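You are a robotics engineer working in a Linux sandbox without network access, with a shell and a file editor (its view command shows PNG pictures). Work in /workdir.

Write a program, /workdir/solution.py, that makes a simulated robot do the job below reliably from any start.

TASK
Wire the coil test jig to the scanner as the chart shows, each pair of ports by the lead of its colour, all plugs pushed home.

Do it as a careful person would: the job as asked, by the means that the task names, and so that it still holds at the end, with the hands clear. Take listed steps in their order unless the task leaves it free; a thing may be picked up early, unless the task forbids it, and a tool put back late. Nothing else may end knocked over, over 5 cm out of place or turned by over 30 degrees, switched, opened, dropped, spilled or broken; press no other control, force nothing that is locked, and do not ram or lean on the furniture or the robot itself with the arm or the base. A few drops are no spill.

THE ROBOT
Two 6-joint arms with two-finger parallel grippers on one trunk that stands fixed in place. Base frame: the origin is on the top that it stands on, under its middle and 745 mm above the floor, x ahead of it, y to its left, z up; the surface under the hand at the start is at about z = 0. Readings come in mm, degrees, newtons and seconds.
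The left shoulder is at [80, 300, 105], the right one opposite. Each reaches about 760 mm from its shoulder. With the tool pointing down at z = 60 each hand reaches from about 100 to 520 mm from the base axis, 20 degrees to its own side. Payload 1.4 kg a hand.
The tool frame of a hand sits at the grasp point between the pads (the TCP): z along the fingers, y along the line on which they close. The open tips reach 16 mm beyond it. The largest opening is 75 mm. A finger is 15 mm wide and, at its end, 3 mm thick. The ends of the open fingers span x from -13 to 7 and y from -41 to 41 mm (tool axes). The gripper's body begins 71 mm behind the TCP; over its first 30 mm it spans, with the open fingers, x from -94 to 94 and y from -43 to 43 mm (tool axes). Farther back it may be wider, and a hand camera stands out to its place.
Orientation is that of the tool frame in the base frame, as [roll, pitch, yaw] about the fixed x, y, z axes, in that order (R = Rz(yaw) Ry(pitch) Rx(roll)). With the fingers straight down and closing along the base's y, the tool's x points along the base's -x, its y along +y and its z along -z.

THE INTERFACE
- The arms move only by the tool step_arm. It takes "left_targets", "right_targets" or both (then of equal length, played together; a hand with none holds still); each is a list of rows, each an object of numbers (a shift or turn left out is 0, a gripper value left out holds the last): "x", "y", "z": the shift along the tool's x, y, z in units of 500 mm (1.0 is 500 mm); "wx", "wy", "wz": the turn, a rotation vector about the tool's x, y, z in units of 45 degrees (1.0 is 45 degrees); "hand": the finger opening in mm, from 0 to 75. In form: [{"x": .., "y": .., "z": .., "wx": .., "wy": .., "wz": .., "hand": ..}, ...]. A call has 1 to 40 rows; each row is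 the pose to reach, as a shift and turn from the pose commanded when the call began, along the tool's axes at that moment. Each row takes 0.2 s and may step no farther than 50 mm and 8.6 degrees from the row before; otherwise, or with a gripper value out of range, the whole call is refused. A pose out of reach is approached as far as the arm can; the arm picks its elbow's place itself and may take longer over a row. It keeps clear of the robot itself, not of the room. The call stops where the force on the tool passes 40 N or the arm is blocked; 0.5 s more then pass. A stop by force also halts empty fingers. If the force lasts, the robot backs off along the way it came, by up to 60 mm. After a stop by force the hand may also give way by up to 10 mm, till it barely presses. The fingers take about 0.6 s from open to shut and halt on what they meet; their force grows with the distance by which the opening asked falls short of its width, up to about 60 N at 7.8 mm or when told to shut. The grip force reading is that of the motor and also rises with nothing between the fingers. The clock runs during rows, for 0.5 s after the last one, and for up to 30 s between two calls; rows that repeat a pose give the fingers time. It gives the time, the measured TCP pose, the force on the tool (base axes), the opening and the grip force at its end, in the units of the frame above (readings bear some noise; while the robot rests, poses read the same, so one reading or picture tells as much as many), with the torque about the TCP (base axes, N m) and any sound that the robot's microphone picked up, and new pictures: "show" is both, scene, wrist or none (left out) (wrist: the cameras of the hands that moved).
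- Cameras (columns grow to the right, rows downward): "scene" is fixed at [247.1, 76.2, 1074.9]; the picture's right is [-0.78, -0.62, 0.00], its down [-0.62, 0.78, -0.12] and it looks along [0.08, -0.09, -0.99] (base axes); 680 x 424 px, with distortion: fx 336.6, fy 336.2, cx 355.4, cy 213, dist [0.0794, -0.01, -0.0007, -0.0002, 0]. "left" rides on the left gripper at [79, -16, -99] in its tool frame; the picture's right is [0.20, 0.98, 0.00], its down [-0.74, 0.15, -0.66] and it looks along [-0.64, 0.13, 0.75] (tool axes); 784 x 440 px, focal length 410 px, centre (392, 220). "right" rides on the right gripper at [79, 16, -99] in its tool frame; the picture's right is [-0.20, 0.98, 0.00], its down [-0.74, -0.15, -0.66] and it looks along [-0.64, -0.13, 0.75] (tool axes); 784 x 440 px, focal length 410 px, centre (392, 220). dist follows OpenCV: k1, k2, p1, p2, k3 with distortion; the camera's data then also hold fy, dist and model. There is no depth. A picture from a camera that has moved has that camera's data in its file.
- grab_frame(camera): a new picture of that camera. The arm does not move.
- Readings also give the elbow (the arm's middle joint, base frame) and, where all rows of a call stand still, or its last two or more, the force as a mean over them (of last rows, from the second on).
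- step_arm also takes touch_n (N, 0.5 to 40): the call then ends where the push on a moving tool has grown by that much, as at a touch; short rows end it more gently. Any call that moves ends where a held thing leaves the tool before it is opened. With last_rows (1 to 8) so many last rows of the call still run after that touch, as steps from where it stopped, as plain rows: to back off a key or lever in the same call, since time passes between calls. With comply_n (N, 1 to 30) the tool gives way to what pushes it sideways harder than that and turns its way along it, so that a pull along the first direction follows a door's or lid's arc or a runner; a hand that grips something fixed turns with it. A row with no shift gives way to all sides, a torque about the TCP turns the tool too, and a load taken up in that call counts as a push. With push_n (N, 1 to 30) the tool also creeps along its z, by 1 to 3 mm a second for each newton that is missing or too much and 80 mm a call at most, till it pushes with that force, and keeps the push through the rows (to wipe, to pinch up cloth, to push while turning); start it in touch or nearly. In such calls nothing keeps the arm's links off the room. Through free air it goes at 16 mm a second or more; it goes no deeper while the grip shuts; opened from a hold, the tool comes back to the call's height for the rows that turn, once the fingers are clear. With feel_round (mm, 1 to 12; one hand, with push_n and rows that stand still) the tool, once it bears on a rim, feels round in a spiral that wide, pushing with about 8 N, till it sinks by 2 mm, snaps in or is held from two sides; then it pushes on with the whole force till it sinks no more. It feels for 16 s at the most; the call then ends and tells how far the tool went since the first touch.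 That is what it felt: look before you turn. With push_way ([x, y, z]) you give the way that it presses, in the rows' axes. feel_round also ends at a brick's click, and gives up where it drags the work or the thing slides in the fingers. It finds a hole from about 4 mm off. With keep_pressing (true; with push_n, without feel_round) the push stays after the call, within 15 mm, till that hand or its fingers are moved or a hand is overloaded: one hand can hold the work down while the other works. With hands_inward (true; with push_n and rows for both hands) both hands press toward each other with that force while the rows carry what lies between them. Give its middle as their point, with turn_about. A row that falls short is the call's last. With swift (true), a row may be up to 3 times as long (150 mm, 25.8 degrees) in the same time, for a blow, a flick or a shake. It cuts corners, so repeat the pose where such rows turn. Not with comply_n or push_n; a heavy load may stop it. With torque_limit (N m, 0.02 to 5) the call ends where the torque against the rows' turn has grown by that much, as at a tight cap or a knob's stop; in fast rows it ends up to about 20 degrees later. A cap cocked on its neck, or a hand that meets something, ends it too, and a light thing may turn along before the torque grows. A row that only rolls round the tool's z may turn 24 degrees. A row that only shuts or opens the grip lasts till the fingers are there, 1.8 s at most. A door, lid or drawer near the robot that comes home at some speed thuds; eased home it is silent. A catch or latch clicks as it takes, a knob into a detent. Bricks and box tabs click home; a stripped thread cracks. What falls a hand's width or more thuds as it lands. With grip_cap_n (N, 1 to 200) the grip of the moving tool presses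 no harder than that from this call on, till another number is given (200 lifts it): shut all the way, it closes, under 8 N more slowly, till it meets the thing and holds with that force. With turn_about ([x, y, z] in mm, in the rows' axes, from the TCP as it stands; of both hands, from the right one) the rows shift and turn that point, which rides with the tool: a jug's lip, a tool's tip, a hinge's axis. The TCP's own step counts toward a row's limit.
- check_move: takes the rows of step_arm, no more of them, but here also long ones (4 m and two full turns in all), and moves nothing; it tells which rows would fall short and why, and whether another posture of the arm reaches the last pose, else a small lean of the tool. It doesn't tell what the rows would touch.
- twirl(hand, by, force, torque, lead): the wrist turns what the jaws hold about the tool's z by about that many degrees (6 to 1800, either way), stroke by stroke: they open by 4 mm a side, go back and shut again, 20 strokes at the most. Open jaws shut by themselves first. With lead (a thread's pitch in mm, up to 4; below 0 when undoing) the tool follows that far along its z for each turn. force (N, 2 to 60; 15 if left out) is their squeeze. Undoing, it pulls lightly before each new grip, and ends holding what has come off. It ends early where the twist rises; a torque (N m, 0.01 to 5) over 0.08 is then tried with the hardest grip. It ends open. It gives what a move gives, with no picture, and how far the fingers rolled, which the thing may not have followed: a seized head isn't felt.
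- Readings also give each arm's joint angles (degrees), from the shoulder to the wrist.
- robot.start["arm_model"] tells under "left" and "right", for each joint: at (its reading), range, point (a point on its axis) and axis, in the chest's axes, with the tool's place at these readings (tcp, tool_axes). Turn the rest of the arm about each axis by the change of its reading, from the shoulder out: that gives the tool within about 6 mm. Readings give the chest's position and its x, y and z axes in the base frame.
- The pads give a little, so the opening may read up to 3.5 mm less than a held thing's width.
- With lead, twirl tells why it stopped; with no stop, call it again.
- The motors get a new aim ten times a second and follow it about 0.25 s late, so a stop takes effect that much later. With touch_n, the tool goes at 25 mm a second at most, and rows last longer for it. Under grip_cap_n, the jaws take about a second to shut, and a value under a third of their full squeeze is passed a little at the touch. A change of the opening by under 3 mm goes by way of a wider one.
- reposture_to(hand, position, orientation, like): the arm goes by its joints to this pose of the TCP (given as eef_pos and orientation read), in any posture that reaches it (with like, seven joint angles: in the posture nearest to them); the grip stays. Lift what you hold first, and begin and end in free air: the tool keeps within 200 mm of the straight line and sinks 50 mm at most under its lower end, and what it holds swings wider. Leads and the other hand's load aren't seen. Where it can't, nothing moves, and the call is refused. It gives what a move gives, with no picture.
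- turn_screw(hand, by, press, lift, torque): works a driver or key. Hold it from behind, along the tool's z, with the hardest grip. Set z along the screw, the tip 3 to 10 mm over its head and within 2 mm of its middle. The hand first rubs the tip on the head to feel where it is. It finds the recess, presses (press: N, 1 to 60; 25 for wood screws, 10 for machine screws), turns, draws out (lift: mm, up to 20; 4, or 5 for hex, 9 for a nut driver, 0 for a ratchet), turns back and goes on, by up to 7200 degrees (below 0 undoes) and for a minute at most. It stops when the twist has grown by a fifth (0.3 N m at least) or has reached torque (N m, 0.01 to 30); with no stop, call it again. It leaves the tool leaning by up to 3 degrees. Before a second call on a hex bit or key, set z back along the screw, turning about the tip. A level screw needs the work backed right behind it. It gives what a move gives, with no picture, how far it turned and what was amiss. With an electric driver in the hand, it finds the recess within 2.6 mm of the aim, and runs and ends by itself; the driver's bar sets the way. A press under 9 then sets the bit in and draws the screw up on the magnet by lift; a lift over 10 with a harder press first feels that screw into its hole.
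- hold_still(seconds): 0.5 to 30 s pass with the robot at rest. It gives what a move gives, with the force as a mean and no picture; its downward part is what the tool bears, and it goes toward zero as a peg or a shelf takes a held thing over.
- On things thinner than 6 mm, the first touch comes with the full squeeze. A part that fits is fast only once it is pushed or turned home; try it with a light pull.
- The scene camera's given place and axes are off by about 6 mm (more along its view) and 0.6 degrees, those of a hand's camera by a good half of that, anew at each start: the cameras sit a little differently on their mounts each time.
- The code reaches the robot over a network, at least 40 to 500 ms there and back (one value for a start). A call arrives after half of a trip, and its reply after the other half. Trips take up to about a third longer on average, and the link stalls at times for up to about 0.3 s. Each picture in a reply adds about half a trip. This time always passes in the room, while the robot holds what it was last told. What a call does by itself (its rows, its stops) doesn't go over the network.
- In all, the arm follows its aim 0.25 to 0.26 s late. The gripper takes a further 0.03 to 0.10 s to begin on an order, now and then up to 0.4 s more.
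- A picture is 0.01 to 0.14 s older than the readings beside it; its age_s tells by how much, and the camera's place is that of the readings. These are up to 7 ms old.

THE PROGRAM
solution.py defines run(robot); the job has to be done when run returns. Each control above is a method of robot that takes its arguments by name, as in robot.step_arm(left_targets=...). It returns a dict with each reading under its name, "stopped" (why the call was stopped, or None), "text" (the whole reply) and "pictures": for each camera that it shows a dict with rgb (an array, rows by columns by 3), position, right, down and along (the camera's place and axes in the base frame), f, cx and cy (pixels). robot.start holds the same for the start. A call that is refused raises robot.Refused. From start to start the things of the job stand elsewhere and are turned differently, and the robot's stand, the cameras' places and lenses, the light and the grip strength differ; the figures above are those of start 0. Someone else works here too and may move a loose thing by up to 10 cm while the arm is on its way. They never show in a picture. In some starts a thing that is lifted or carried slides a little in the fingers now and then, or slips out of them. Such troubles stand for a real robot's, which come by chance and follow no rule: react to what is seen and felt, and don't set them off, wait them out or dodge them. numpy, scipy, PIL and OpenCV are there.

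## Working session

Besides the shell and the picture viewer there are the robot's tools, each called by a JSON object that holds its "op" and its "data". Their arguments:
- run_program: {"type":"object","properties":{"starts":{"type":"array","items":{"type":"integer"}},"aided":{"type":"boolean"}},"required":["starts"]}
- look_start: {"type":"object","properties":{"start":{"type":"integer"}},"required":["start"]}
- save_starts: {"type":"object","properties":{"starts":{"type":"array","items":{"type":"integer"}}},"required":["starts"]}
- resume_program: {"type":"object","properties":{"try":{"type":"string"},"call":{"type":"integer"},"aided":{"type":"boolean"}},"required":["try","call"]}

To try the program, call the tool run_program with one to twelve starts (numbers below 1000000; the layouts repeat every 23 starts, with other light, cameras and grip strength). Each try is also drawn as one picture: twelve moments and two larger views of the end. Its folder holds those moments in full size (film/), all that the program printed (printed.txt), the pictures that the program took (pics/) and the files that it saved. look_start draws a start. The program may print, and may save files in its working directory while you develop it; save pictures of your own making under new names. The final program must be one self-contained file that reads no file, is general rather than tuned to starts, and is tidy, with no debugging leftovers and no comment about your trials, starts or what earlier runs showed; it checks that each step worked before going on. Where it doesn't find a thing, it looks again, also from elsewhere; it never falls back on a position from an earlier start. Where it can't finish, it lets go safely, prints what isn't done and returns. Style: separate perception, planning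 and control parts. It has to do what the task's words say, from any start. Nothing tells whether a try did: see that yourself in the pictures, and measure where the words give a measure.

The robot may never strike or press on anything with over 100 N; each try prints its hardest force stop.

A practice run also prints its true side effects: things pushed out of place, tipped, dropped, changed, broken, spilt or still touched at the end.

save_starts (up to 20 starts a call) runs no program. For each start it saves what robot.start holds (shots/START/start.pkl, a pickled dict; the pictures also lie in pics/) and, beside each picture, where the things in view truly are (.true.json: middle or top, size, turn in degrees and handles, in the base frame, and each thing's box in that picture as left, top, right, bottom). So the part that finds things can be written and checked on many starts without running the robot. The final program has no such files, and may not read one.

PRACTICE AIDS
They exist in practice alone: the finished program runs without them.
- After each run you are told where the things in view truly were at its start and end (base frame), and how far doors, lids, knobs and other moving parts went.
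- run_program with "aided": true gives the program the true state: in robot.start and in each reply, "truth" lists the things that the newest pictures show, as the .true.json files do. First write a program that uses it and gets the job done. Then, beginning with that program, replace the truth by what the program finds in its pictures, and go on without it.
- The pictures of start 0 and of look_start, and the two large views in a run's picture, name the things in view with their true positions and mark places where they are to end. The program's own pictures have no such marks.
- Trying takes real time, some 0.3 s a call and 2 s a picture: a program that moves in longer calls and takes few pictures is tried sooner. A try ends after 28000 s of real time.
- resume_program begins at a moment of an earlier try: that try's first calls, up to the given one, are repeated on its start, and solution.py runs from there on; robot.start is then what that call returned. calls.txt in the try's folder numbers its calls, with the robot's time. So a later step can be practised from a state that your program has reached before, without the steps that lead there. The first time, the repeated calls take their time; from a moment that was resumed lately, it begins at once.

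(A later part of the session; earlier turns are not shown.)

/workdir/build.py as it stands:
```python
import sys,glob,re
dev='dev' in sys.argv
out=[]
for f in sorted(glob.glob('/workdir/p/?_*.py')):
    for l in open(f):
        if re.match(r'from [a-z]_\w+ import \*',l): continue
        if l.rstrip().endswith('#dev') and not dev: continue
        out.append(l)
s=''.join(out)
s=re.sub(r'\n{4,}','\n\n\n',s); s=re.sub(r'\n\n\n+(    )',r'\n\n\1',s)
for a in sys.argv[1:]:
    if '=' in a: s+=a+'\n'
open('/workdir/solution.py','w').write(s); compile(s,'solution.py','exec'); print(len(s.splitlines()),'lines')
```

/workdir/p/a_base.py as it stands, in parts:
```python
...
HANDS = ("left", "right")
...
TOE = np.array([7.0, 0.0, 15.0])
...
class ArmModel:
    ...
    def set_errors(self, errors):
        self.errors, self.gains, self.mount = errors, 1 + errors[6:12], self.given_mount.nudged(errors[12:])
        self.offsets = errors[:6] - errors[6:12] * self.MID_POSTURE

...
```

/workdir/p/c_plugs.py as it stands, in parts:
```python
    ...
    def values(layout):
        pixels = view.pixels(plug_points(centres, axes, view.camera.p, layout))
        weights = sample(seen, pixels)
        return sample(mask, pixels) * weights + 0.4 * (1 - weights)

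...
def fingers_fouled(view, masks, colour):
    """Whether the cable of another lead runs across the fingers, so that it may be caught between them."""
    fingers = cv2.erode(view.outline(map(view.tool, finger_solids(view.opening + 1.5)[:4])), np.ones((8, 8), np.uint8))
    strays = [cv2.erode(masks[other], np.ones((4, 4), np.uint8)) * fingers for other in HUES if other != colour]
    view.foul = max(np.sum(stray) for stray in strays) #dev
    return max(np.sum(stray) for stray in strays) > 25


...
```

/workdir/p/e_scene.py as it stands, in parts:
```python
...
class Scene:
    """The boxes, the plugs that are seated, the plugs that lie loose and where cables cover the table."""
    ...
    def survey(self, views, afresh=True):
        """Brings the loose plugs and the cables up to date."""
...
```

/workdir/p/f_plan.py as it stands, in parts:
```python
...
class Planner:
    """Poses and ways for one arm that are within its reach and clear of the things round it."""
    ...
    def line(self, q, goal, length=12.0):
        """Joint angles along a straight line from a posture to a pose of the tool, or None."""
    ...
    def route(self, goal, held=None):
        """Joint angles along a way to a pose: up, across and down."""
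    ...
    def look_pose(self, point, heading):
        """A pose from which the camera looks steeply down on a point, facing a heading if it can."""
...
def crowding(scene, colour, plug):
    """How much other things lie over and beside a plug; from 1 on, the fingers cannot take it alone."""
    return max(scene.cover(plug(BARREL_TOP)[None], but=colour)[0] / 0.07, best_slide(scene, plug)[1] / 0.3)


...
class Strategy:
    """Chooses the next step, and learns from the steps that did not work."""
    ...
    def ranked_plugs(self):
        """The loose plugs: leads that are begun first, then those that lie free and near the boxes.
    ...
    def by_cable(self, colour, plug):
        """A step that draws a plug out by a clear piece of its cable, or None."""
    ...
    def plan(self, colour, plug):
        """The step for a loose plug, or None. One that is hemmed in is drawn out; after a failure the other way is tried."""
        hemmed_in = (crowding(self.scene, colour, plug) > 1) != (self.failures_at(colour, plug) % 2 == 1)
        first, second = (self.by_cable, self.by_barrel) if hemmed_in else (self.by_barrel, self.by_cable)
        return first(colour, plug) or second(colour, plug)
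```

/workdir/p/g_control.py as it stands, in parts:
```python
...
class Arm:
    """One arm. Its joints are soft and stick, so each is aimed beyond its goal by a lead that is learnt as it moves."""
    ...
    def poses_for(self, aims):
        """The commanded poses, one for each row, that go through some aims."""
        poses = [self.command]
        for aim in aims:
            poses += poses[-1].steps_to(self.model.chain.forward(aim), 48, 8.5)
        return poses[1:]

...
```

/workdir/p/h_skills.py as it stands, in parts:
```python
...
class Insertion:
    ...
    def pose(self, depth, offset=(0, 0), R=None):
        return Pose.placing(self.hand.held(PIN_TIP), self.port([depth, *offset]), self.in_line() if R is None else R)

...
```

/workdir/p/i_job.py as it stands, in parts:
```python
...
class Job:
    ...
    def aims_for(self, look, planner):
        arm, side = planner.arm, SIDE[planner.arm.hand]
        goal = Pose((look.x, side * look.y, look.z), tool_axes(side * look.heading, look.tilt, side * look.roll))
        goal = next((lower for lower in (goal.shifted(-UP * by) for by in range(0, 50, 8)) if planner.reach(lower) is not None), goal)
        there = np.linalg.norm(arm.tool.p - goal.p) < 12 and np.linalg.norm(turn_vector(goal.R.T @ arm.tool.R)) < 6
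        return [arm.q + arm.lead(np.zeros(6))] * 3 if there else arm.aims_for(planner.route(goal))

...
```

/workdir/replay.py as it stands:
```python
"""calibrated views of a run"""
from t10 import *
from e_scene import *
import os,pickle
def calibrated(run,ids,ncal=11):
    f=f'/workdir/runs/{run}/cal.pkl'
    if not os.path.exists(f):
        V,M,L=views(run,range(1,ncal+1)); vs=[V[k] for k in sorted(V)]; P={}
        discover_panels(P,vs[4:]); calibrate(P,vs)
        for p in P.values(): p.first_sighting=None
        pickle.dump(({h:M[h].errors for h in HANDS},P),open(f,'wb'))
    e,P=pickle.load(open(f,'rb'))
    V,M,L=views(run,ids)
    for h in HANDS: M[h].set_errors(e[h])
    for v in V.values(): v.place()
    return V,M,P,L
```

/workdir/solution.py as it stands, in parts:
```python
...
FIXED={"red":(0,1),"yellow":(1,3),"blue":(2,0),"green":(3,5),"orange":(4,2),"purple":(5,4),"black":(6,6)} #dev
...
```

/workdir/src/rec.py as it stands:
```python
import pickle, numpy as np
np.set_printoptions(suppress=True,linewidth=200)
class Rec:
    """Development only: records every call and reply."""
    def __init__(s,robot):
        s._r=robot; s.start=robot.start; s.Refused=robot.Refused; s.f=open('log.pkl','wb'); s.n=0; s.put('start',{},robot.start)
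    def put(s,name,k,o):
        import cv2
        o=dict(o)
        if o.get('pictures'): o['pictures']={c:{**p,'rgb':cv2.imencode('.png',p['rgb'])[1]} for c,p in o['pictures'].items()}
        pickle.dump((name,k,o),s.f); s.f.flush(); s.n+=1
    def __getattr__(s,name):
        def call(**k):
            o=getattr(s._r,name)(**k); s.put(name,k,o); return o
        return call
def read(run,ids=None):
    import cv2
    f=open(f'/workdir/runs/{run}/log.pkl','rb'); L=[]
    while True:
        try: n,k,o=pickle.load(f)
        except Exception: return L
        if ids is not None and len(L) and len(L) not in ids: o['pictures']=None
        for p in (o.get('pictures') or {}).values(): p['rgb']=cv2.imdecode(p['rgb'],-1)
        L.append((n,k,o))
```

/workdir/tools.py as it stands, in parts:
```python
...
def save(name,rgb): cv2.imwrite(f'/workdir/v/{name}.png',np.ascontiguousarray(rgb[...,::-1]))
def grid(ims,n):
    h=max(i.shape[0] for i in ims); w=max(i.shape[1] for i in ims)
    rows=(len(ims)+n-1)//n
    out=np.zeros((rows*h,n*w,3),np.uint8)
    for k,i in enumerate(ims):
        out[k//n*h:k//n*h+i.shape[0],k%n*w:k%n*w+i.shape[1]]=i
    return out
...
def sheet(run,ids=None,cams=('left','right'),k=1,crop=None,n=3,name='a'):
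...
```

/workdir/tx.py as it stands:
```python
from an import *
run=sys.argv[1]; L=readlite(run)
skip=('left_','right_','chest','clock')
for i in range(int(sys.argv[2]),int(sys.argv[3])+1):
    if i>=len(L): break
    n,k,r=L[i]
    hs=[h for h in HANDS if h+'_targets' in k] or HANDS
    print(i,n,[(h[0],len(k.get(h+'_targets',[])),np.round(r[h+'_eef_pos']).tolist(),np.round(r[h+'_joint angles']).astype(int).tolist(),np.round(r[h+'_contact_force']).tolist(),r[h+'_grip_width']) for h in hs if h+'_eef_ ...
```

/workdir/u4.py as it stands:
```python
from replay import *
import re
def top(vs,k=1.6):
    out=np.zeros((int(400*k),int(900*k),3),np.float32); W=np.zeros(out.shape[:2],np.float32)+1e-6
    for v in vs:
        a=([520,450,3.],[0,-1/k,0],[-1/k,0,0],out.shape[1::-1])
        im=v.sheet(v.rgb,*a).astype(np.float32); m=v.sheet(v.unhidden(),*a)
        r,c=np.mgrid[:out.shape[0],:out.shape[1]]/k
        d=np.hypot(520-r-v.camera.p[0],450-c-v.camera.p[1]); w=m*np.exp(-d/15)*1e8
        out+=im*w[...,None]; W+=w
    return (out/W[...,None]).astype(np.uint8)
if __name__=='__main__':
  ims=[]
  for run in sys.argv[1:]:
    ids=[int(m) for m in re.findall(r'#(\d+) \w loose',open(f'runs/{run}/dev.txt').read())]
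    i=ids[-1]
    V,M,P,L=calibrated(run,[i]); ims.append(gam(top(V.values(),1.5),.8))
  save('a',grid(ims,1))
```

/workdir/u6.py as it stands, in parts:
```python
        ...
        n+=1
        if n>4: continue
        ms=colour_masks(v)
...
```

```bash
cd /workdir; export OMP_NUM_THREADS=1; sed -i "s/        out+='| s%.2f own.*/        fingers_fouled(v,ms,colour); out+='| %d '%v.foul/; s/if n>4: continue/if n>6: continue/" u6.py; python u6.py 018_start0 018_start12 018_start2 018_start21 | tr '\n' ';' | sed 's/start//g'; echo; cat > u7.py <<'E'
from replay import *
from i_job import *
from u4 import top
import time,re
np.set_printoptions(precision=1)
class R: 
    class Refused(Exception): pass
ims=[]
for run,seated in (('018_start21',[('purple','jig'),('purple','scanner'),('red','jig'),('red','scanner')]),('018_start12',[('yellow','jig'),('yellow','scanner'),('purple','jig')])):
    ids=[int(m) for m in re.findall(r'#(\d+) \w loose',open(f'runs/{run}/dev.txt').read())]
    ids=[ids[-1]] if '21' in run else [i for i in ids if i<200][-1:]
    V,M,P,L=calibrated(run,ids); r=R(); r.start=L[0][2]; A={h:Arm(r,h) for h in HANDS}
    sc=Scene(); sc.panels=P; sc.wiring={c:dict(jig=a,scanner=b) for c,(a,b) in FIXED.items()}; sc.seated=set(seated)
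    PL={h:Planner(A[h],sc) for h in HANDS}; S=Strategy(PL,sc)
    for h in HANDS: A[h].model.set_errors(M[h].errors); A[h].q=V[ids[0],h].q
    t=time.time(); sc.survey(list(V.values())); print(run,'survey',time.time()-t)
    im=gam(top(V.values(),1.5),.8).copy(); px=lambda p:(int((450-p[1])*1.5),int((520-p[0])*1.5))
    for c,p in S.ranked_plugs():
        t=time.time(); st=S.plan(c,p); t1=time.time(); sc2=S.by_cable(c,p); t2=time.time()
        if st: w=PL[st.hand].route(PL[st.hand].look_pose(p.p,p.heading)); n=len(A[st.hand].poses_for(A[st.hand].aims_for(w)))
        print('  ',c,p.p[:2],round(p.heading),'crowd %.1f'%crowding(sc,c,p),st and (st.hand,st.box,st.by_cable,st.stage and (st.stage.p[:2],round(st.stage.heading))),len(w),'%.2f %.2f'%(t1-t,t2-t1))
        if sc2:
            g=(sc2.plug@sc2.grip)(TOE); cv2.circle(im,px(g),5,(255,0,255),2); cv2.line(im,px(g),px(sc2.plug.p),(255,0,255),1); cv2.arrowedLine(im,px(sc2.stage([-25,0,0])),px(sc2.stage([25,0,0])),(0,255,255),2); cv2.line(im,px(p.p),px(sc2.stage.p),(0,0,0),1)
    ims.append(im)
save('a',grid(ims,1))
E
python u7.py
```

```text
;0 20 l green: | 0 ;0 32 r yellow: | 0 | 0 | 0 | 0 | 0 ;0 95 r yellow: | 0 | 0 | 0 | 0 | 0 | 0 ;0 157 r red: | 0 | 0 | 0 | 0 | 0 ;0 209 r red: | 1 ;0 225 l red: | 0 | 0 | 4 | 0 ;0 263 r black: | 7 | 0 | 0 | 0 ;;12 18 l green: | 0 ;12 30 r yellow: | 4 | 0 | 0 | 0 | 0 | 0 ;12 102 l yellow: | 0 | 0 | 0 | 0 | 0 ;12 151 l purple: | 0 | 0 | 0 | 0 | 0 ;12 208 l purple: | 174 | 98 | 100 | 99 | 93 | 100 ;;2 18 r yellow: | 6 | 0 | 0 | 0 | 0 | 0 ;2 76 r yellow: | 0 | 0 | 0 | 0 | 0 | 0 ;2 131 l green: | 0 | 0 | 0 | 0 ;2 157 l green: | 0 ;2 173 r green: | 4 | 0 | 0 | 0 ;2 199 r red: | 468 | 304 | 124 | 111 | 84 | 106 ;2 314 l purple: | 0 | 0 | 3 | 3 | 2 ;;21 18 l purple: | 1 | 0 | 0 | 0 ;21 51 r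 red: | 12 | 0 | 0 | 0 | 0 ;21 100 r red: | 6 ;21 116 l red: | 4 | 0 | 0 | 1 ;21 158 r purple: | 3 | 0 | 0 | 0 | 0 ;21 205 l orange: | 0 | 0 | 0 | 0 ;
018_start21 survey 0.31778717041015625
   yellow [ 346.5 -292.1] 86 crowd 0.5 ('right', 'scanner', False, None) 4 0.01 0.17
   yellow [ 379.2 -294.2] 85 crowd 0.8 ('right', 'scanner', False, None) 5 0.01 0.17
   orange [207.7 -11.7] -81 crowd 0.3 ('left', 'jig', False, None) 10 0.01 0.20
   orange [239.6 -14.3] -81 crowd 0.7 ('left', 'jig', False, None) 10 0.01 0.20
   green [309.3 -35.6] -86 crowd 1.6 ('left', None, True, (array([360., -20.]), -75)) 10 0.18 0.19
   blue [ 73.5 -76.2] -82 crowd 0.1 ('right', None, False, (array([ 220., -100.]), -75)) 11 0.20 0.22
   black [ 235.  -173.3] -29 crowd 1.7 ('right', None, True, (array([ 220., -240.]), -100)) 20 0.18 0.18
018_start12 survey 0.351917028427124
   purple [346.6 249.4] -68 crowd 3.4 ('left', None, True, (array([320.,  60.]), -75)) 5 0.15 0.14
   green [379.3 235.4] -15 crowd 0.6 ('left', None, False, (array([320.,  60.]), -15)) 12 0.19 0.17
   blue [224.3 162.7] -65 crowd 0.2 ('left', None, False, (array([320.,  60.]), -75)) 9 0.19 0.22
   blue [246.5 176.4] -65 crowd 0.4 ('left', 'jig', False, None) 8 0.01 0.20
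   red [376.2 174.7] -8 crowd 3.9 ('left', None, True, (array([320.,  80.]), 30)) 14 0.18 0.18
   orange [284.7 255.7] -91 crowd 1.9 ('left', None, True, (array([320.,  60.]), -75)) 4 0.17 0.17
   orange [253.7 256.8] -80 crowd 1.7 ('left', None, True, (array([320.,  60.]), -75)) 4 0.17 0.16
   green [272.3 113.9] -77 crowd 2.6 ('left', None, True, (array([320.,  60.]), -75)) 7 0.17 0.18
   black [251.6  78. ] 111 crowd 0.1 ('right', 'scanner', False, None) 12 0.01 0.19
   black [231.   55.5] -67 crowd 0.1 ('left', 'jig', False, None) 10 0.01 0.19
```

View /workdir/v/a.png

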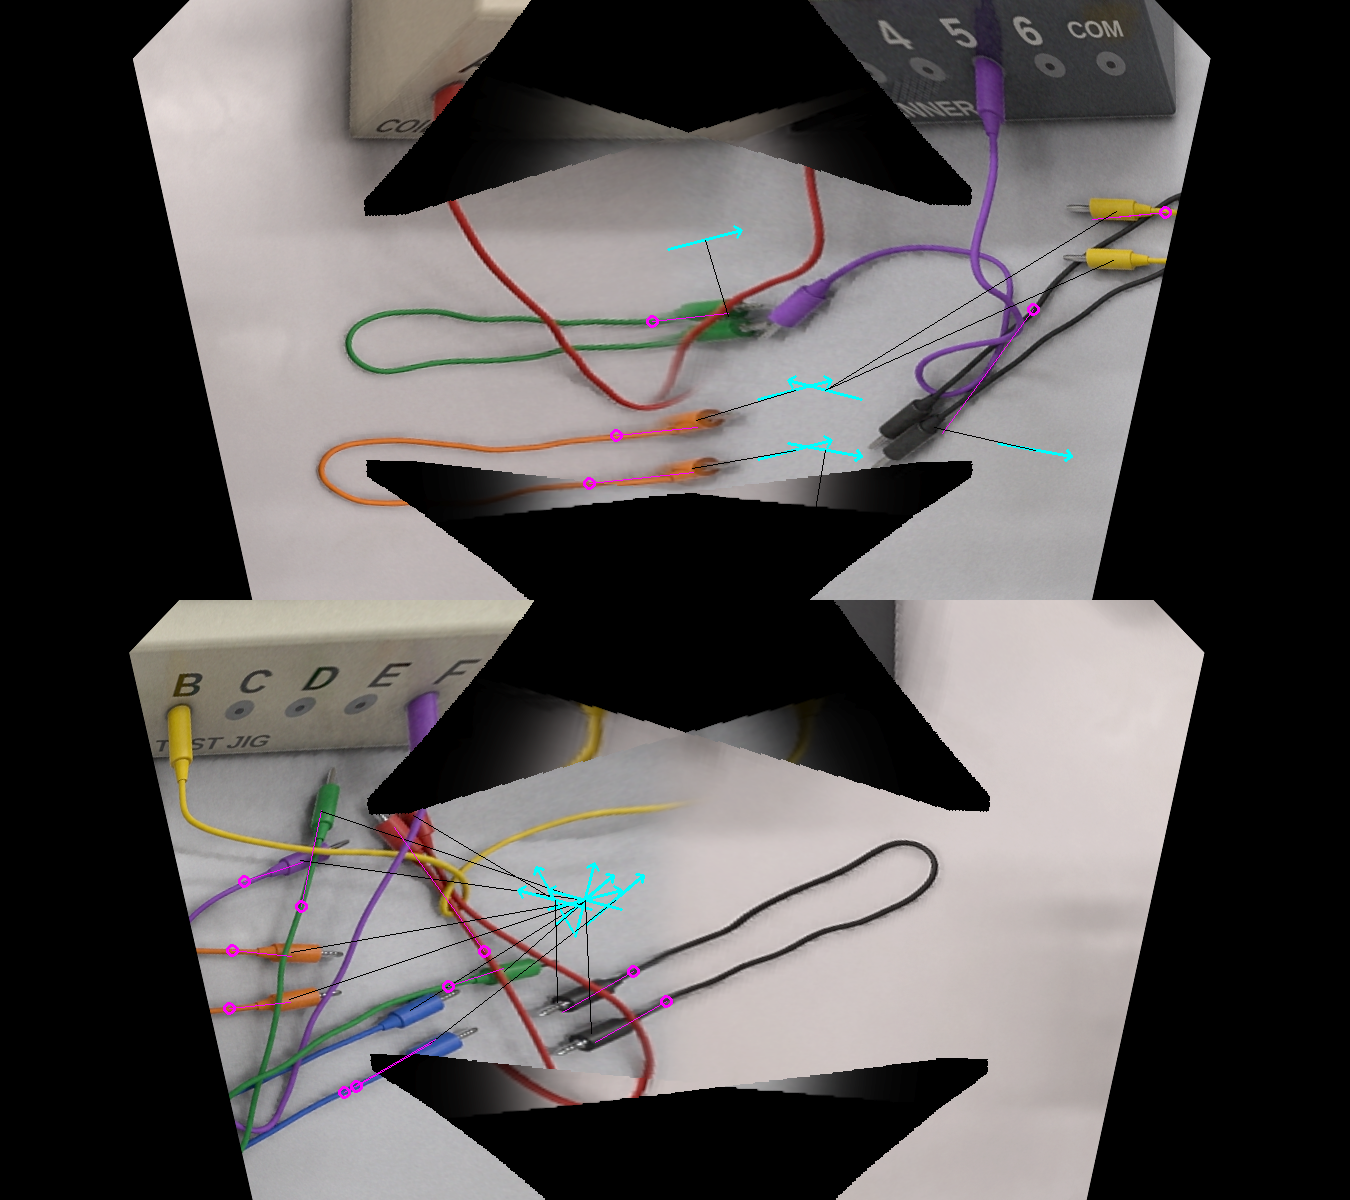

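```bash
cd /workdir; sed -i 's/for stray in strays) > 25/for stray in strays) > 35/' p/c_plugs.py; python build.py dev LIMIT=330
```

```text
1695 lines
```

{"op": "run_program", "data": {"starts": [0,12,21,2], "aided": true}}

```text
start 0: the program ran to its end; ended at 344 s after 162 calls; force stops 0; side effects: none; picture: runs/019_start0/film.png
truly, at the start (base frame, mm): coil scanner middle [497.0, -210.0, 58.0], turned -90.0 degrees; red lead middle [299.0, -227.0, 2.0]; red plug middle [309.0, -82.0, 6.0], turned 156.0 degrees; red plug middle [336.0, -91.0, 6.0], turned -12.0 degrees; yellow lead middle [354.0, -313.0, 4.0]; yellow plug middle [357.0, -171.0, 6.0], turned -174.0 degrees; yellow plug middle [384.0, -173.0, 6.0], turned -15.0 degrees; blue lead middle [217.0, 216.0, 2.0]; blue plug middle [204.0, 73.0, 6.0], turned -7.0 degrees; blue plug middle [176.0, 79.0, 6.0], turned -12.0 degrees; green lead middle [397.0, 124.0, 2.0]; green plug middle [402.0, -20.0, 6.0], turned -176.0 degrees; green plug middle [374.0, -18.0, 6.0], turned -7.0 degrees; orange lead middle [247.0, 220.0, 4.0]; orange plug middle [274.0, 74.0, 6.0], turned -174.0 degrees; orange plug middle [233.0, 80.0, 6.0], turned -172.0 degrees
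truly, at the end (base frame, mm): coil scanner middle [498.0, -210.0, 58.0], turned -90.0 degrees; red lead middle [320.0, -2.0, 20.0]; red plug middle [422.0, 173.0, 42.0], turned -90.0 degrees; red plug middle [436.0, -142.0, 42.0], turned -90.0 degrees; yellow lead middle [321.0, -36.0, 26.0]; yellow plug middle [435.0, -210.0, 42.0], turned -113.0 degrees; yellow plug middle [422.0, 139.0, 42.0], turned 92.0 degrees; blue lead middle [217.0, 216.0, 2.0]; blue plug middle [204.0, 73.0, 6.0], turned -7.0 degrees; blue plug middle [176.0, 79.0, 6.0], turned -12.0 degrees; green lead middle [397.0, 124.0, 2.0]; green plug middle [402.0, -20.0, 6.0], turned -176.0 degrees; green plug middle [374.0, -18.0, 6.0], turned -7.0 degrees; orange lead middle [247.0, 220.0, 4.0]; orange plug middle [274.0, 74.0, 6.0], turned -174.0 degrees; orange plug middle [233.0, 80.0, 6.0], turned -172.0 degrees
troubles 0
seated 4

start 12: the program ran to its end; ended at 362 s after 177 calls; force stops 1, the hardest at 40 N; side effects: none; picture: runs/019_start12/film.png
truly, at the start (base frame, mm): coil scanner middle [497.0, -10.0, 58.0], turned -90.0 degrees; red lead middle [318.0, -20.0, 6.0]; red plug middle [341.0, 119.0, 6.0], turned -8.0 degrees; red plug middle [369.0, 114.0, 6.0], turned -9.0 degrees; yellow lead middle [270.0, -180.0, 4.0]; yellow plug middle [343.0, -56.0, 6.0], turned 148.0 degrees; yellow plug middle [365.0, -72.0, 6.0], turned 147.0 degrees; blue lead middle [168.0, 299.0, 2.0]; blue plug middle [242.0, 176.0, 6.0], turned -82.0 degrees; blue plug middle [216.0, 164.0, 6.0], turned 21.0 degrees; green lead middle [378.0, 383.0, 2.0]; green plug middle [392.0, 240.0, 6.0], turned -173.0 degrees; green plug middle [364.0, 240.0, 6.0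], turned -3.0 degrees; orange lead middle [267.0, 397.0, 2.0]; orange plug middle [278.0, 254.0, 6.0], turned -164.0 degrees; orange plug middle [249.0, 255.0, 6.0], turned -5.0 degrees
truly, at the end (base frame, mm): coil scanner middle [498.0, -10.0, 58.0], turned -90.0 degrees; red lead middle [300.0, 99.0, 13.0]; red plug middle [436.0, 58.0, 42.0], turned 88.0 degrees; red plug middle [363.0, 239.0, 6.0], turned -48.0 degrees; yellow lead middle [336.0, 173.0, 30.0]; yellow plug middle [406.0, 343.0, 42.0], turned -86.0 degrees; yellow plug middle [435.0, -10.0, 42.0], turned 90.0 degrees; blue lead middle [168.0, 299.0, 2.0]; blue plug middle [242.0, 176.0, 6.0], turned -82.0 degrees; blue plug middle [216.0, 164.0, 6.0], turned 21.0 degrees; green lead middle [373.0, 384.0, 2.0]; green plug middle [392.0, 240.0, 6.0], turned -169.0 degrees; green plug middle [318.0, 246.0, 6.0], turned -165.0 degrees; orange lead middle [267.0, 397.0, 2.0]; orange plug middle [277.0, 254.0, 6.0], turned -176.0 degrees; orange plug middle [249.0, 255.0, 6.0], turned -5.0 degrees
troubles 3
seated 3

start 21: the program ran to its end; ended at 345 s after 160 calls; force stops 0; side effects: none; picture: runs/019_start21/film.png
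truly, at the start (base frame, mm): coil scanner middle [498.0, -210.0, 58.0], turned -90.0 degrees; red lead middle [338.0, -221.0, 4.0]; red plug middle [351.0, -84.0, 6.0], turned 158.0 degrees; red plug middle [379.0, -83.0, 6.0], turned 5.0 degrees; yellow lead middle [356.0, -437.0, 3.0]; yellow plug middle [349.0, -293.0, 6.0], turned -11.0 degrees; yellow plug middle [381.0, -296.0, 6.0], turned -176.0 degrees; blue lead middle [84.0, 60.0, 2.0]; blue plug middle [111.0, -80.0, 6.0], turned -102.0 degrees; blue plug middle [83.0, -83.0, 6.0], turned 0.0 degrees; green lead middle [308.0, 107.0, 2.0]; green plug middle [319.0, -37.0, 6.0], turned -174.0 degrees; green plug middle [291.0, -36.0, 6.0], turned -5.0 degrees; orange lead middle [218.0, 121.0, 2.0]; orange plug middle [234.0, -21.0, 6.0], turned -164.0 degrees; orange plug middle [206.0, -22.0, 6.0], turned -3.0 degrees
truly, at the end (base frame, mm): coil scanner middle [498.0, -210.0, 58.0], turned -90.0 degrees; red lead middle [327.0, 18.0, 21.0]; red plug middle [437.0, 177.0, 42.0], turned -86.0 degrees; red plug middle [436.0, -142.0, 42.0], turned -89.0 degrees; yellow lead middle [335.0, -42.0, 22.0]; yellow plug middle [436.0, -210.0, 42.0], turned -89.0 degrees; yellow plug middle [439.0, 142.0, 42.0], turned -80.0 degrees; blue lead middle [84.0, 60.0, 2.0]; blue plug middle [111.0, -80.0, 6.0], turned -102.0 degrees; blue plug middle [83.0, -83.0, 6.0], turned 0.0 degrees; green lead middle [294.0, 105.0, 2.0]; green plug middle [319.0, -38.0, 6.0], turned -11.0 degrees; green plug middle [295.0, -35.0, 6.0], turned -176.0 degrees; orange lead middle [219.0, 125.0, 2.0]; orange plug middle [256.0, -13.0, 6.0], turned -162.0 degrees; orange plug middle [206.0, -22.0, 6.0], turned -34.0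 degrees
troubles 0
seated 4

start 2: the program ran to its end; ended at 346 s after 185 calls; force stops 3, the hardest at 40 N; side effects: none; picture: runs/019_start2/film.png
truly, at the start (base frame, mm): coil scanner middle [497.0, -210.0, 58.0], turned -90.0 degrees; red lead middle [300.0, -239.0, 2.0]; red plug middle [253.0, -103.0, 6.0], turned -178.0 degrees; red plug middle [280.0, -97.0, 6.0], turned 18.0 degrees; yellow lead middle [378.0, -219.0, 2.0]; yellow plug middle [332.0, -83.0, 6.0], turned 28.0 degrees; yellow plug middle [360.0, -77.0, 6.0], turned -171.0 degrees; blue lead middle [181.0, 128.0, 4.0]; blue plug middle [156.0, -14.0, 6.0], turned -15.0 degrees; blue plug middle [129.0, -4.0, 6.0], turned -17.0 degrees; green lead middle [391.0, 191.0, 4.0]; green plug middle [411.0, 48.0, 6.0], turned -176.0 degrees; green plug middle [379.0, 50.0, 6.0], turned -3.0 degrees; orange lead middle [230.0, 127.0, 2.0]; orange plug middle [257.0, -11.0, 6.0], turned -175.0 degrees; orange plug middle [229.0, -20.0, 6.0], turned 2.0 degrees
truly, at the end (base frame, mm): coil scanner middle [498.0, -210.0, 58.0], turned -90.0 degrees; red lead middle [301.0, -244.0, 2.0]; red plug middle [252.0, -106.0, 6.0], turned 16.0 degrees; red plug middle [282.0, -103.0, 6.0], turned 22.0 degrees; yellow lead middle [354.0, -51.0, 23.0]; yellow plug middle [414.0, 142.0, 42.0], turned -86.0 degrees; yellow plug middle [435.0, -210.0, 42.0], turned -89.0 degrees; blue lead middle [202.0, 118.0, 4.0]; blue plug middle [179.0, -27.0, 6.0], turned 177.0 degrees; blue plug middle [130.0, -5.0, 6.0], turned 164.0 degrees; green lead middle [391.0, 191.0, 4.0]; green plug middle [411.0, 48.0, 6.0], turned -177.0 degrees; green plug middle [379.0, 50.0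, 6.0], turned -3.0 degrees; orange lead middle [226.0, 136.0, 2.0]; orange plug middle [253.0, 6.0, 6.0], turned 178.0 degrees; orange plug middle [196.0, -16.0, 6.0], turned 176.0 degrees
troubles 3
seated 4
```

```bash
cd /workdir; cat > ev.sh <<'E'
#!/bin/bash
# events of a run
for r in "$@"; do echo "== $r"; grep -E "${P:-step|SEATED|TROUBLE|MISSED|!!|no plan|Stopped|NOT|lag|in port|draw back|UNSEAT|Trace|Error}" runs/$r/dev.txt | sed -E 's/np.float64//g; s/array//g; s/ +/ /g; s/None //g; s/\[ /[/g; s/ \]/]/g; s/; the commanded pose.*//' | cut -c1-${W:-125}; done
E
./ev.sh 019_start0 019_start12 019_start21 019_start2
```

```text
== 019_start0
 45.6 #13 r step right yellow [362.2 -173.1 6.2] 92.4 scanner crowd 0.04381571 [-13. 0. 9.4]
 88.8 #40 r SEATED yellow scanner
 109.0 #45 r step left yellow [389.3 -172. 6.1] 66.0 (([280., -80.]), 75) crowd 0.00019691486 [3.3 4.4 13.5]
 lag 14 True
 146.8 #61 r step right yellow [276.1 -74.4 6.2] 91.2 jig crowd 0.08646834 [-13. 0. 9.4]
 179.7 #80 r MISSED [0. 0.] False
 199.2 #94 r SEATED yellow jig
 207.8 #96 r step right red [341.4 -92.1 5.7] 77.5 scanner crowd 0.07951006 [-13. 0. 9.4]
 244.1 #118 r SEATED red scanner
 251.7 #120 r step right red [315.4 -78.2 5.7] 73.4 (([360., -80.]), -15) crowd 0.004632308 [-13. 0. 9.4]
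 lag 11 True
 lag 12 False
 302.6 #138 l step left red [354.6 -76. 5.5] -9.3 jig crowd 0.00085120223 [-13. 0. 9.4]
 339.3 #161 l SEATED red jig
== 019_start12
 40.6 #12 r step right yellow [366.2 -79. 5.9] 54.3 scanner crowd 0.023505967 [-13. 0. 9.4]
 72.4 #32 r MISSED [0. 0.] False
 89.6 #48 r SEATED yellow scanner
 98.1 #50 r TROUBLE not there yellow [357.4 -51.8 6.2]
 104.8 #52 r TROUBLE not there yellow [340.8 -61.9 6.1]
 112.6 #55 l step left green [401.1 238.9 5.5] -87.3 (([300., 80.]), -75) crowd 0.26021495 [-3.3 -4.4 13.5]
 !! stopped in row 3 (left hand): the force on the tool passed its limit at 40 N (the readings are from after the stop)
 119.6 #59 l TROUBLE a move was stopped: stopped in row 3 (left hand): the force on the tool passed its limit at 40 N (the re
 130.7 #63 r step right red [345.4 111.8 5.5] 79.4 scanner crowd 0.051112406 [-13. 0. 9.4]
 155.5 #78 r MISSED [0. 0.] False
 173.9 #93 r SEATED red scanner
 196.4 #98 l step left red [375.6 105.1 5.6] 80.4 (([360., 240.]), 75) crowd 0.00077231607 [-2. -0. 9.4]
 225.3 #110 l step right red [359. 239. 5.9] 77.6 (([300., 180.]), 0) crowd 0.32407305 [-13. 0. 9.4]
 !! [('right hand out of reach, approached as far as the arm can', "row 4 (row 4: the arm would meet the robot's body; short 
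 !! [('right hand out of reach, approached as far as the arm can', "row 5 (row 5: the arm would meet the robot's body; short 
 250.8 #123 r TROUBLE a move fell short
 lag 10 True
 lag 13 True
 282.1 #133 l step left yellow [378.9 -140.4 5.6] -16.9 jig crowd 0.024470244 [-13. 0. 9.4]
 324.0 #162 l SEATED yellow jig
 334.1 #164 l step left red [357.4 236.1 5.8] 48.7 jig crowd 3.443789 [-13. 0. 9.4]
 344.8 #170 l draw back
 lag 9 False
 348.5 #172 l TROUBLE another cable is caught in the fingers
== 019_start21
 48.8 #13 r step right red [373.2 -80.8 5.9] 93.6 scanner crowd 0.054212082 [-13. 0. 9.4]
 87.5 #36 r SEATED red scanner
 95.6 #38 r step right red [344.6 -87.6 5.9] 90.6 (([360., -40.]), -15) crowd 0.04541401 [-13. 0. 9.4]
 138.7 #54 l step left red [365.9 -37.8 5.7] 2.4 jig crowd 0.085517295 [-13. 0. 9.4]
 177.3 #79 l SEATED red jig
 185.9 #81 l step left purple [387.3 20.3 6.] -95.1 (([240., -80.]), -100) crowd 0.059086137 [-3.3 0. 10.3]
 214.9 #94 r step right yellow [345.7 -294.2 6.2] 86.2 scanner crowd 0.6736253 [-13. 0. 9.4]
 251.7 #115 r SEATED yellow scanner
 259.6 #117 r step right yellow [393. -300.5 6.1] 47.4 (([360., -140.]), 50) crowd 0.012644253 [-13. 4.1 12.7]
 268.2 #121 r draw back
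 292.3 #131 r step right yellow [347.3 -157.1 6.2] 58.9 jig crowd 0.255777 [-13. 0. 9.4]
 300.6 #135 r draw back
 339.3 #159 r SEATED yellow jig
== 019_start2
 43.1 #13 l step left purple [304.9 77.6 5.8] -93.3 jig crowd 0.07251879 [-13. 0. 9.4]
 75.0 #34 l MISSED [0. 0.] False
 92.0 #51 l SEATED purple jig
 102.8 #54 l step left purple [319.9 -20.7 5.6] -101.3 (([280., -40.]), 15) crowd 0.042196568 [-3.3 0. 10.3]
 138.1 #69 r step right purple [282.9 -45.7 6.1] 23.5 scanner crowd 0.043767508 [-13. 0. 9.4]
 !! stopped in row 3 (right hand): the force on the tool passed its limit at 40 N (the readings are from after the stop)
 144.6 #73 r TROUBLE a move was stopped: stopped in row 3 (right hand): the force on the tool passed its limit at 40 N (the r
 153.9 #75 r step right purple [282.6 -45.5 6.1] 23.5 (([320., 0.]), 15) CABLE crowd 0.06756609 [-35.8 0. 8.8]
 !! stopped in row 3 (right hand): the force on the tool passed its limit at 40 N (the readings are from after the stop)
 159.7 #79 r TROUBLE a move was stopped: stopped in row 3 (right hand): the force on the tool passed its limit at 40 N (the r
 169.3 #81 r step right purple [283. -46.1 6.1] 23.3 scanner crowd 0.0704478 [-13. 0. 9.4]
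 200.7 #105 r SEATED purple scanner
 207.8 #107 r step right yellow [352.3 -79.5 6.1] 102.5 (([280., 140.]), 100) crowd 0.105258584 [-3.3 0. 10.3]
 240.7 #122 r step right yellow [276.3 124.2 6.3] 100.2 scanner crowd 0.012672918 [-13. 0. 9.4]
 274.3 #146 r SEATED yellow scanner
 284.1 #149 r step right yellow [262.5 5.2 6.3] 100.7 jig crowd 0.45681807 [-15. 0. 9.4]
 297.1 #157 r draw back
 327.7 #178 r SEATED yellow jig
 336.2 #180 l step left orange [245.4 11.8 5.8] -96.1 jig crowd 0.0004653008 [-13. 0. 9.4]
 !! stopped in row 4 (left hand): the force on the tool passed its limit at 40 N (the readings are from after the stop)
 342.6 #184 l TROUBLE a move was stopped: stopped in row 4 (left hand): the force on the tool passed its limit at 40 N (the r
```

```bash
cd /workdir; export OMP_NUM_THREADS=1; c(){ awk -v a=$2 -v b=$3 '{n=substr($2,2)+0; if($2 ~ /^#/ && n>=a && n<=b) print}' runs/$1/dev.txt | sed -E 's/ +/ /g; s/\[ /[/g' | cut -c1-120; }; c 019_start2 69 73;  python tx.py 019_start2 70 73 | cut -c1-210; python tx.py 019_start2 76 78 | cut -c1-160; c 019_start2 181 184; python tx.py 019_start2 181 183 | cut -c1-160; c 019_start12 56 59;  python tx.py 019_start12 56 58 | cut -c1-160; python an.py 019_start2 70 72; python an.py 019_start2 181 183
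```

```text
 138.1 #69 r inspect [([283.0, -46.0, 6.0], 24, 0.96)]
 138.1 #69 r step right purple [282.9 -45.7 6.1] 23.5 scanner None crowd 0.043767508 [-13. 0. 9.4]
 141.0 #70 r track [2.5 -1.3 1.8] share 0.9 miss [-6.7 -0.9 17.7]
 142.5 #71 r track [0.9 -0. -0.4] share 0.8 miss [-2.2 -0.7 9.3]
 144.6 #73 r TROUBLE a move was stopped: stopped in row 3 (right hand): the force on the tool passed its limit at 40 N (
70 step_arm [('r', 11, [275.0, -48.0, 42.0], [58, -6, 0, 138, 10, 113, 25], [-0.0, 1.0, 0.0], 23.5)] None ["right joints allow a turn about the tool's z of: [90.0, -150.0]"]
71 step_arm [('r', 4, [280.0, -45.0, 33.0], [58, -4, 0, 138, 8, 114, 26], [0.0, 0.0, 0.0], 23.5)] None ["right joints allow a turn about the tool's z of: [90.0, -150.0]"]
72 step_arm [('r', 4, [280.0, -44.0, 27.0], [58, -2, 0, 138, 7, 114, 25], [-1.0, -2.0, 3.0], 23.5)] stopped in row 3 (right hand): the force on the tool passed its limit at 40 N (the readings are from after the
73 reposture_to [('l', 0, [294.0, 298.0, 157.0], [9, -10, 0, 106, 81, 87, -86], [0.0, -0.0, -0.0], 75.1), ('r', 0, [280.0, -44.0, 27.0], [58, -2, 0, 138, 7, 114, 25], [-1.0, -0.0, 1.0], 23.5)] None ['stops so f
76 step_arm [('r', 9, [258.0, -52.0, 38.0], [48, 18, 0, 103, 56, 92, 33], [-1.0, -1.0, -1.0], 18.8)] None ["right joints allow a turn about the tool's z of: [80
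77 step_arm [('r', 4, [259.0, -52.0, 23.0], [48, 21, 0, 103, 55, 92, 33], [1.0, -1.0, -0.0], 18.8)] None ["right joints allow a turn about the tool's z of: [80.
78 step_arm [('r', 4, [257.0, -53.0, 19.0], [48, 20, 0, 106, 53, 92, 33], [-2.0, -2.0, -0.0], 18.8)] stopped in row 3 (right hand): the force on the tool passed
 339.1 #181 l track [1.3 -0.5 -0.4] share 0.9 miss [-4.9 -0.7 21.7]
 340.5 #182 l track [0.3 -0.2 -0.6] share 0.9 miss [-1. -1.8 11.3]
 342.6 #184 l TROUBLE a move was stopped: stopped in row 4 (left hand): the force on the tool passed its limit at 40 N (
181 step_arm [('l', 11, [258.0, 14.0, 41.0], [48, 0, 0, 129, 20, 64, -46], [-0.0, -0.0, -1.0], 24.1)] None ["left joints allow a turn about the tool's z of: [70
182 step_arm [('l', 4, [256.0, 12.0, 30.0], [47, 0, 0, 134, 12, 61, -46], [0.0, 0.0, 1.0], 24.1)] None ["left joints allow a turn about the tool's z of: [70.0, 
183 step_arm [('l', 4, [256.0, 10.0, 20.0], [47, 2, 0, 134, 11, 61, -46], [0.0, 1.0, 2.0], 23.8)] stopped in row 4 (left hand): the force on the tool passed its
 115.7 #56 l track [3.1 1.9 -1.2] share 0.9 miss [-3.6 -5.3 22.7]
 117.3 #57 l track [1.6 1.4 -2.1] share 0.8 miss [-1.1 -0.5 14.7]
 119.6 #59 l TROUBLE a move was stopped: stopped in row 3 (left hand): the force on the tool passed its limit at 40 N (t
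56 step_arm [('l', 11, [384.0, 249.0, 36.0], [12, 2, 0, 124, 36, 81, -76], [-1.0, 1.0, -2.0], 24.1)] None ["left joints allow a turn about the tool's z of: [40.
57 step_arm [('l', 4, [391.0, 246.0, 26.0], [10, 4, 0, 124, 34, 77, -77], [-1.0, 0.0, -2.0], 24.1)] None ["left joints allow a turn about the tool's z of: [40.0
58 step_arm [('l', 4, [390.0, 245.0, 16.0], [10, 6, 0, 124, 33, 77, -78], [-2.0, -1.0, 2.0], 24.1)] stopped in row 3 (left hand): the force on the tool passed i
70 r 11 aim-q0  moved [ 1.00  1.00  1.00 -1.00  1.00  1.00] aim-q1 [ 0.43  0.54  0.72 -1.37  0.84  0.08] neutral-q1 [ 0.43 -0.51 -0.33 -0.39  0.84  0.08]
71 r  4 aim-q0 [ 0.04  3.12 -0.04 -3.49  1.86  1.11] moved [ 0.02  2.53 -0.01 -2.17  1.10  0.59] aim-q1 [ 0.02  0.59 -0.03 -1.32  0.76  0.52] neutral-q1 [ 0.02 -0.39 -0.03 -0.30 -0.02 -0.11]
72 r  4 aim-q0 [ 0.04  2.94 -0.04 -2.67 -0.00 -1.09] moved [ 0.06  1.43  0.05 -0.93 -0.06 -0.48] aim-q1 [-0.02  1.51 -0.09 -1.74  0.06 -0.61] neutral-q1 [-0.02  0.57 -0.08 -0.68  0.06 -0.01]
181 l 11 aim-q0  moved [-1.00  1.00  1.00 -1.00 -1.00 -1.00] aim-q1 [-0.19  0.84  0.40 -0.91 -0.68 -0.25] neutral-q1 [-0.19 -0.32 -0.64  0.07 -0.68 -0.25]
182 l  4 aim-q0 [-1.77 -0.05  5.10 -8.30 -4.04 -0.09] moved [-0.84  0.00  4.66 -7.67 -2.92 -0.05] aim-q1 [-0.93 -0.06  0.43 -0.63 -1.12 -0.04] neutral-q1 [-0.43 -0.06 -0.56  0.36 -0.30 -0.04]
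183 l  4 aim-q0 [-0.17  3.44 -0.32 -2.33 -0.07 -0.09] moved [ 0.10  2.01  0.07 -1.12 -0.13  0.13] aim-q1 [-0.28  1.43 -0.39 -1.21  0.06 -0.22] neutral-q1 [-0.28  0.31 -0.39 -0.26  0.06 -0.22]
```

```bash
cd /workdir; export OMP_NUM_THREADS=1; c(){ awk -v a=$2 -v b=$3 '{n=substr($2,2)+0; if($2 ~ /^#/ && n>=a && n<=b) print}' runs/$1/dev.txt | sed -E 's/ +/ /g; s/\[ /[/g' | cut -c1-${4:-120}; }; c 019_start12 49 54 260; python tx.py 019_start12 108 124 | grep -v reposture | cut -c1-150; python -c "
from tools import *
sheet('019_start12',[49,50,52,164,172],k=.62,n=3)"
```

```text
 94.4 #49 l loose red(375,104,82;0.94)(347,109,81;0.93) ora(285,253,-91;0.94)(257,254,-92;0.93) yel(357,-51,69;0.59) gre(372,239,-89;0.93)(400,238,-88;0.92) blu(246,174,-67;0.90)(224,166,-66;0.80) pur(316,251,-90;0.94)(344,251,-88;0.93) bla(256,63,111;0.86)(22
 98.1 #50 r inspect []
 98.1 #50 r TROUBLE not there yellow [357.4 -51.8 6.2]
 101.1 #51 l loose red(375,104,82;0.94)(348,109,81;0.94) ora(257,254,-92;0.93)(286,253,-91;0.93) yel(340,-61,82;0.48) gre(372,239,-88;0.93)(400,239,-88;0.92) blu(247,174,-67;0.90)(224,166,-66;0.81) pur(316,251,-89;0.94)(344,251,-88;0.94) bla(256,63,111;0.84)(2
 104.8 #52 r inspect []
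 104.8 #52 r TROUBLE not there yellow [340.8 -61.9 6.1]
 107.8 #53 l loose red(376,104,82;0.94)(348,109,81;0.93) ora(286,253,-91;0.93)(257,254,-92;0.93) gre(372,239,-88;0.93)(400,238,-87;0.93) blu(247,174,-66;0.91)(223,164,-66;0.80) pur(316,251,-89;0.94)(344,251,-89;0.93) bla(256,63,111;0.86)(230,52,111;0.85)
 109.6 #54 l loose red(376,104,82;0.94)(348,109,81;0.93) ora(285,254,-91;0.94)(257,254,-92;0.93) gre(372,239,-88;0.93)(400,238,-87;0.93) blu(221,162,-66;0.91)(247,174,-66;0.91) pur(316,251,-89;0.94)(344,251,-89;0.93) bla(256,63,111;0.86)(230,52,111;0.85)
108 step_arm [('l', 4, [347.0, 239.0, 16.0], [-4, 22, 0, 109, 70, 48, -116], [-1.0, -0.0, -1.0], 29.9)] None ["left joints allow a turn about the tool
109 step_arm [('l', 6, [346.0, 239.0, 46.0], [-4, 20, 0, 105, 76, 48, -116], [0.0, 0.0, -0.0], 29.9)] None ["left joints allow a turn about the tool's
110 step_arm [('l', 13, [272.0, 307.0, 155.0], [8, -12, 0, 108, 84, 87, -82], [-1.0, 0.0, 0.0], 75.1), ('r', 13, [275.0, -296.0, 154.0], [7, -11, 0, 1
111 step_arm [('l', 8, [250.0, 394.0, 157.0], [-17, -10, 0, 106, 86, 87, -84], [0.0, -0.0, -0.0], 75.1)] None ["left joints allow a turn about the too
112 step_arm [('r', 22, [352.0, 226.0, 44.0], [58, 46, 0, 69, 18, 74, -13], [-1.0, -1.0, -1.0], 24.1)] None ["right joints allow a turn about the tool
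113 step_arm [('r', 4, [349.0, 232.0, 37.0], [58, 47, 0, 69, 16, 76, -11], [0.0, 0.0, 1.0], 24.1)] None ["right joints allow a turn about the tool's z
114 step_arm [('r', 4, [348.0, 231.0, 34.0], [58, 47, 0, 70, 16, 76, -10], [-0.0, 0.0, 0.0], 24.1)] None ["right joints allow a turn about the tool's 
115 step_arm [('r', 4, [348.0, 230.0, 25.0], [58, 48, 0, 70, 16, 76, -10], [-1.0, 0.0, 0.0], 24.1)] None ["right joints allow a turn about the tool's 
116 step_arm [('r', 4, [348.0, 230.0, 25.0], [58, 48, 0, 70, 16, 76, -10], [1.0, 0.0, 1.0], 11.0)] None ["right joints allow a turn about the tool's z
117 step_arm [('r', 6, [347.0, 228.0, 53.0], [58, 46, 0, 66, 22, 76, -10], [-2.0, -3.0, -1.0], 11.0)] None ["right joints allow a turn about the tool'
118 step_arm [('r', 8, [314.0, 214.0, 89.0], [64, 54, 0, 36, 57, 94, 18], [3.0, 4.0, 1.0], 11.0)] None ["right joints allow a turn about the tool's z 
119 step_arm [('r', 7, [225.0, 182.0, 87.0], [79, 51, 0, 42, 75, 129, 70], [-0.0, 7.0, 1.0], 11.0)] None ["right joints allow a turn about the tool's 
120 step_arm [('r', 7, [196.0, 170.0, 60.0], [84, 48, 0, 55, 72, 135, 82], [0.0, 4.0, 4.0], 11.0)] None ["right hand out of reach, approached as far a
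122 step_arm [('r', 8, [199.0, 172.0, 62.0], [84, 49, 0, 54, 73, 135, 83], [-1.0, 4.0, 5.0], 11.0)] None ["right hand out of reach, approached as far 
124 step_arm [('r', 8, [254.0, 196.0, 87.0], [72, 50, 0, 43, 64, 109, 41], [3.0, 8.0, 1.0], 11.0)] None ["right joints allow a turn about the tool's z
```

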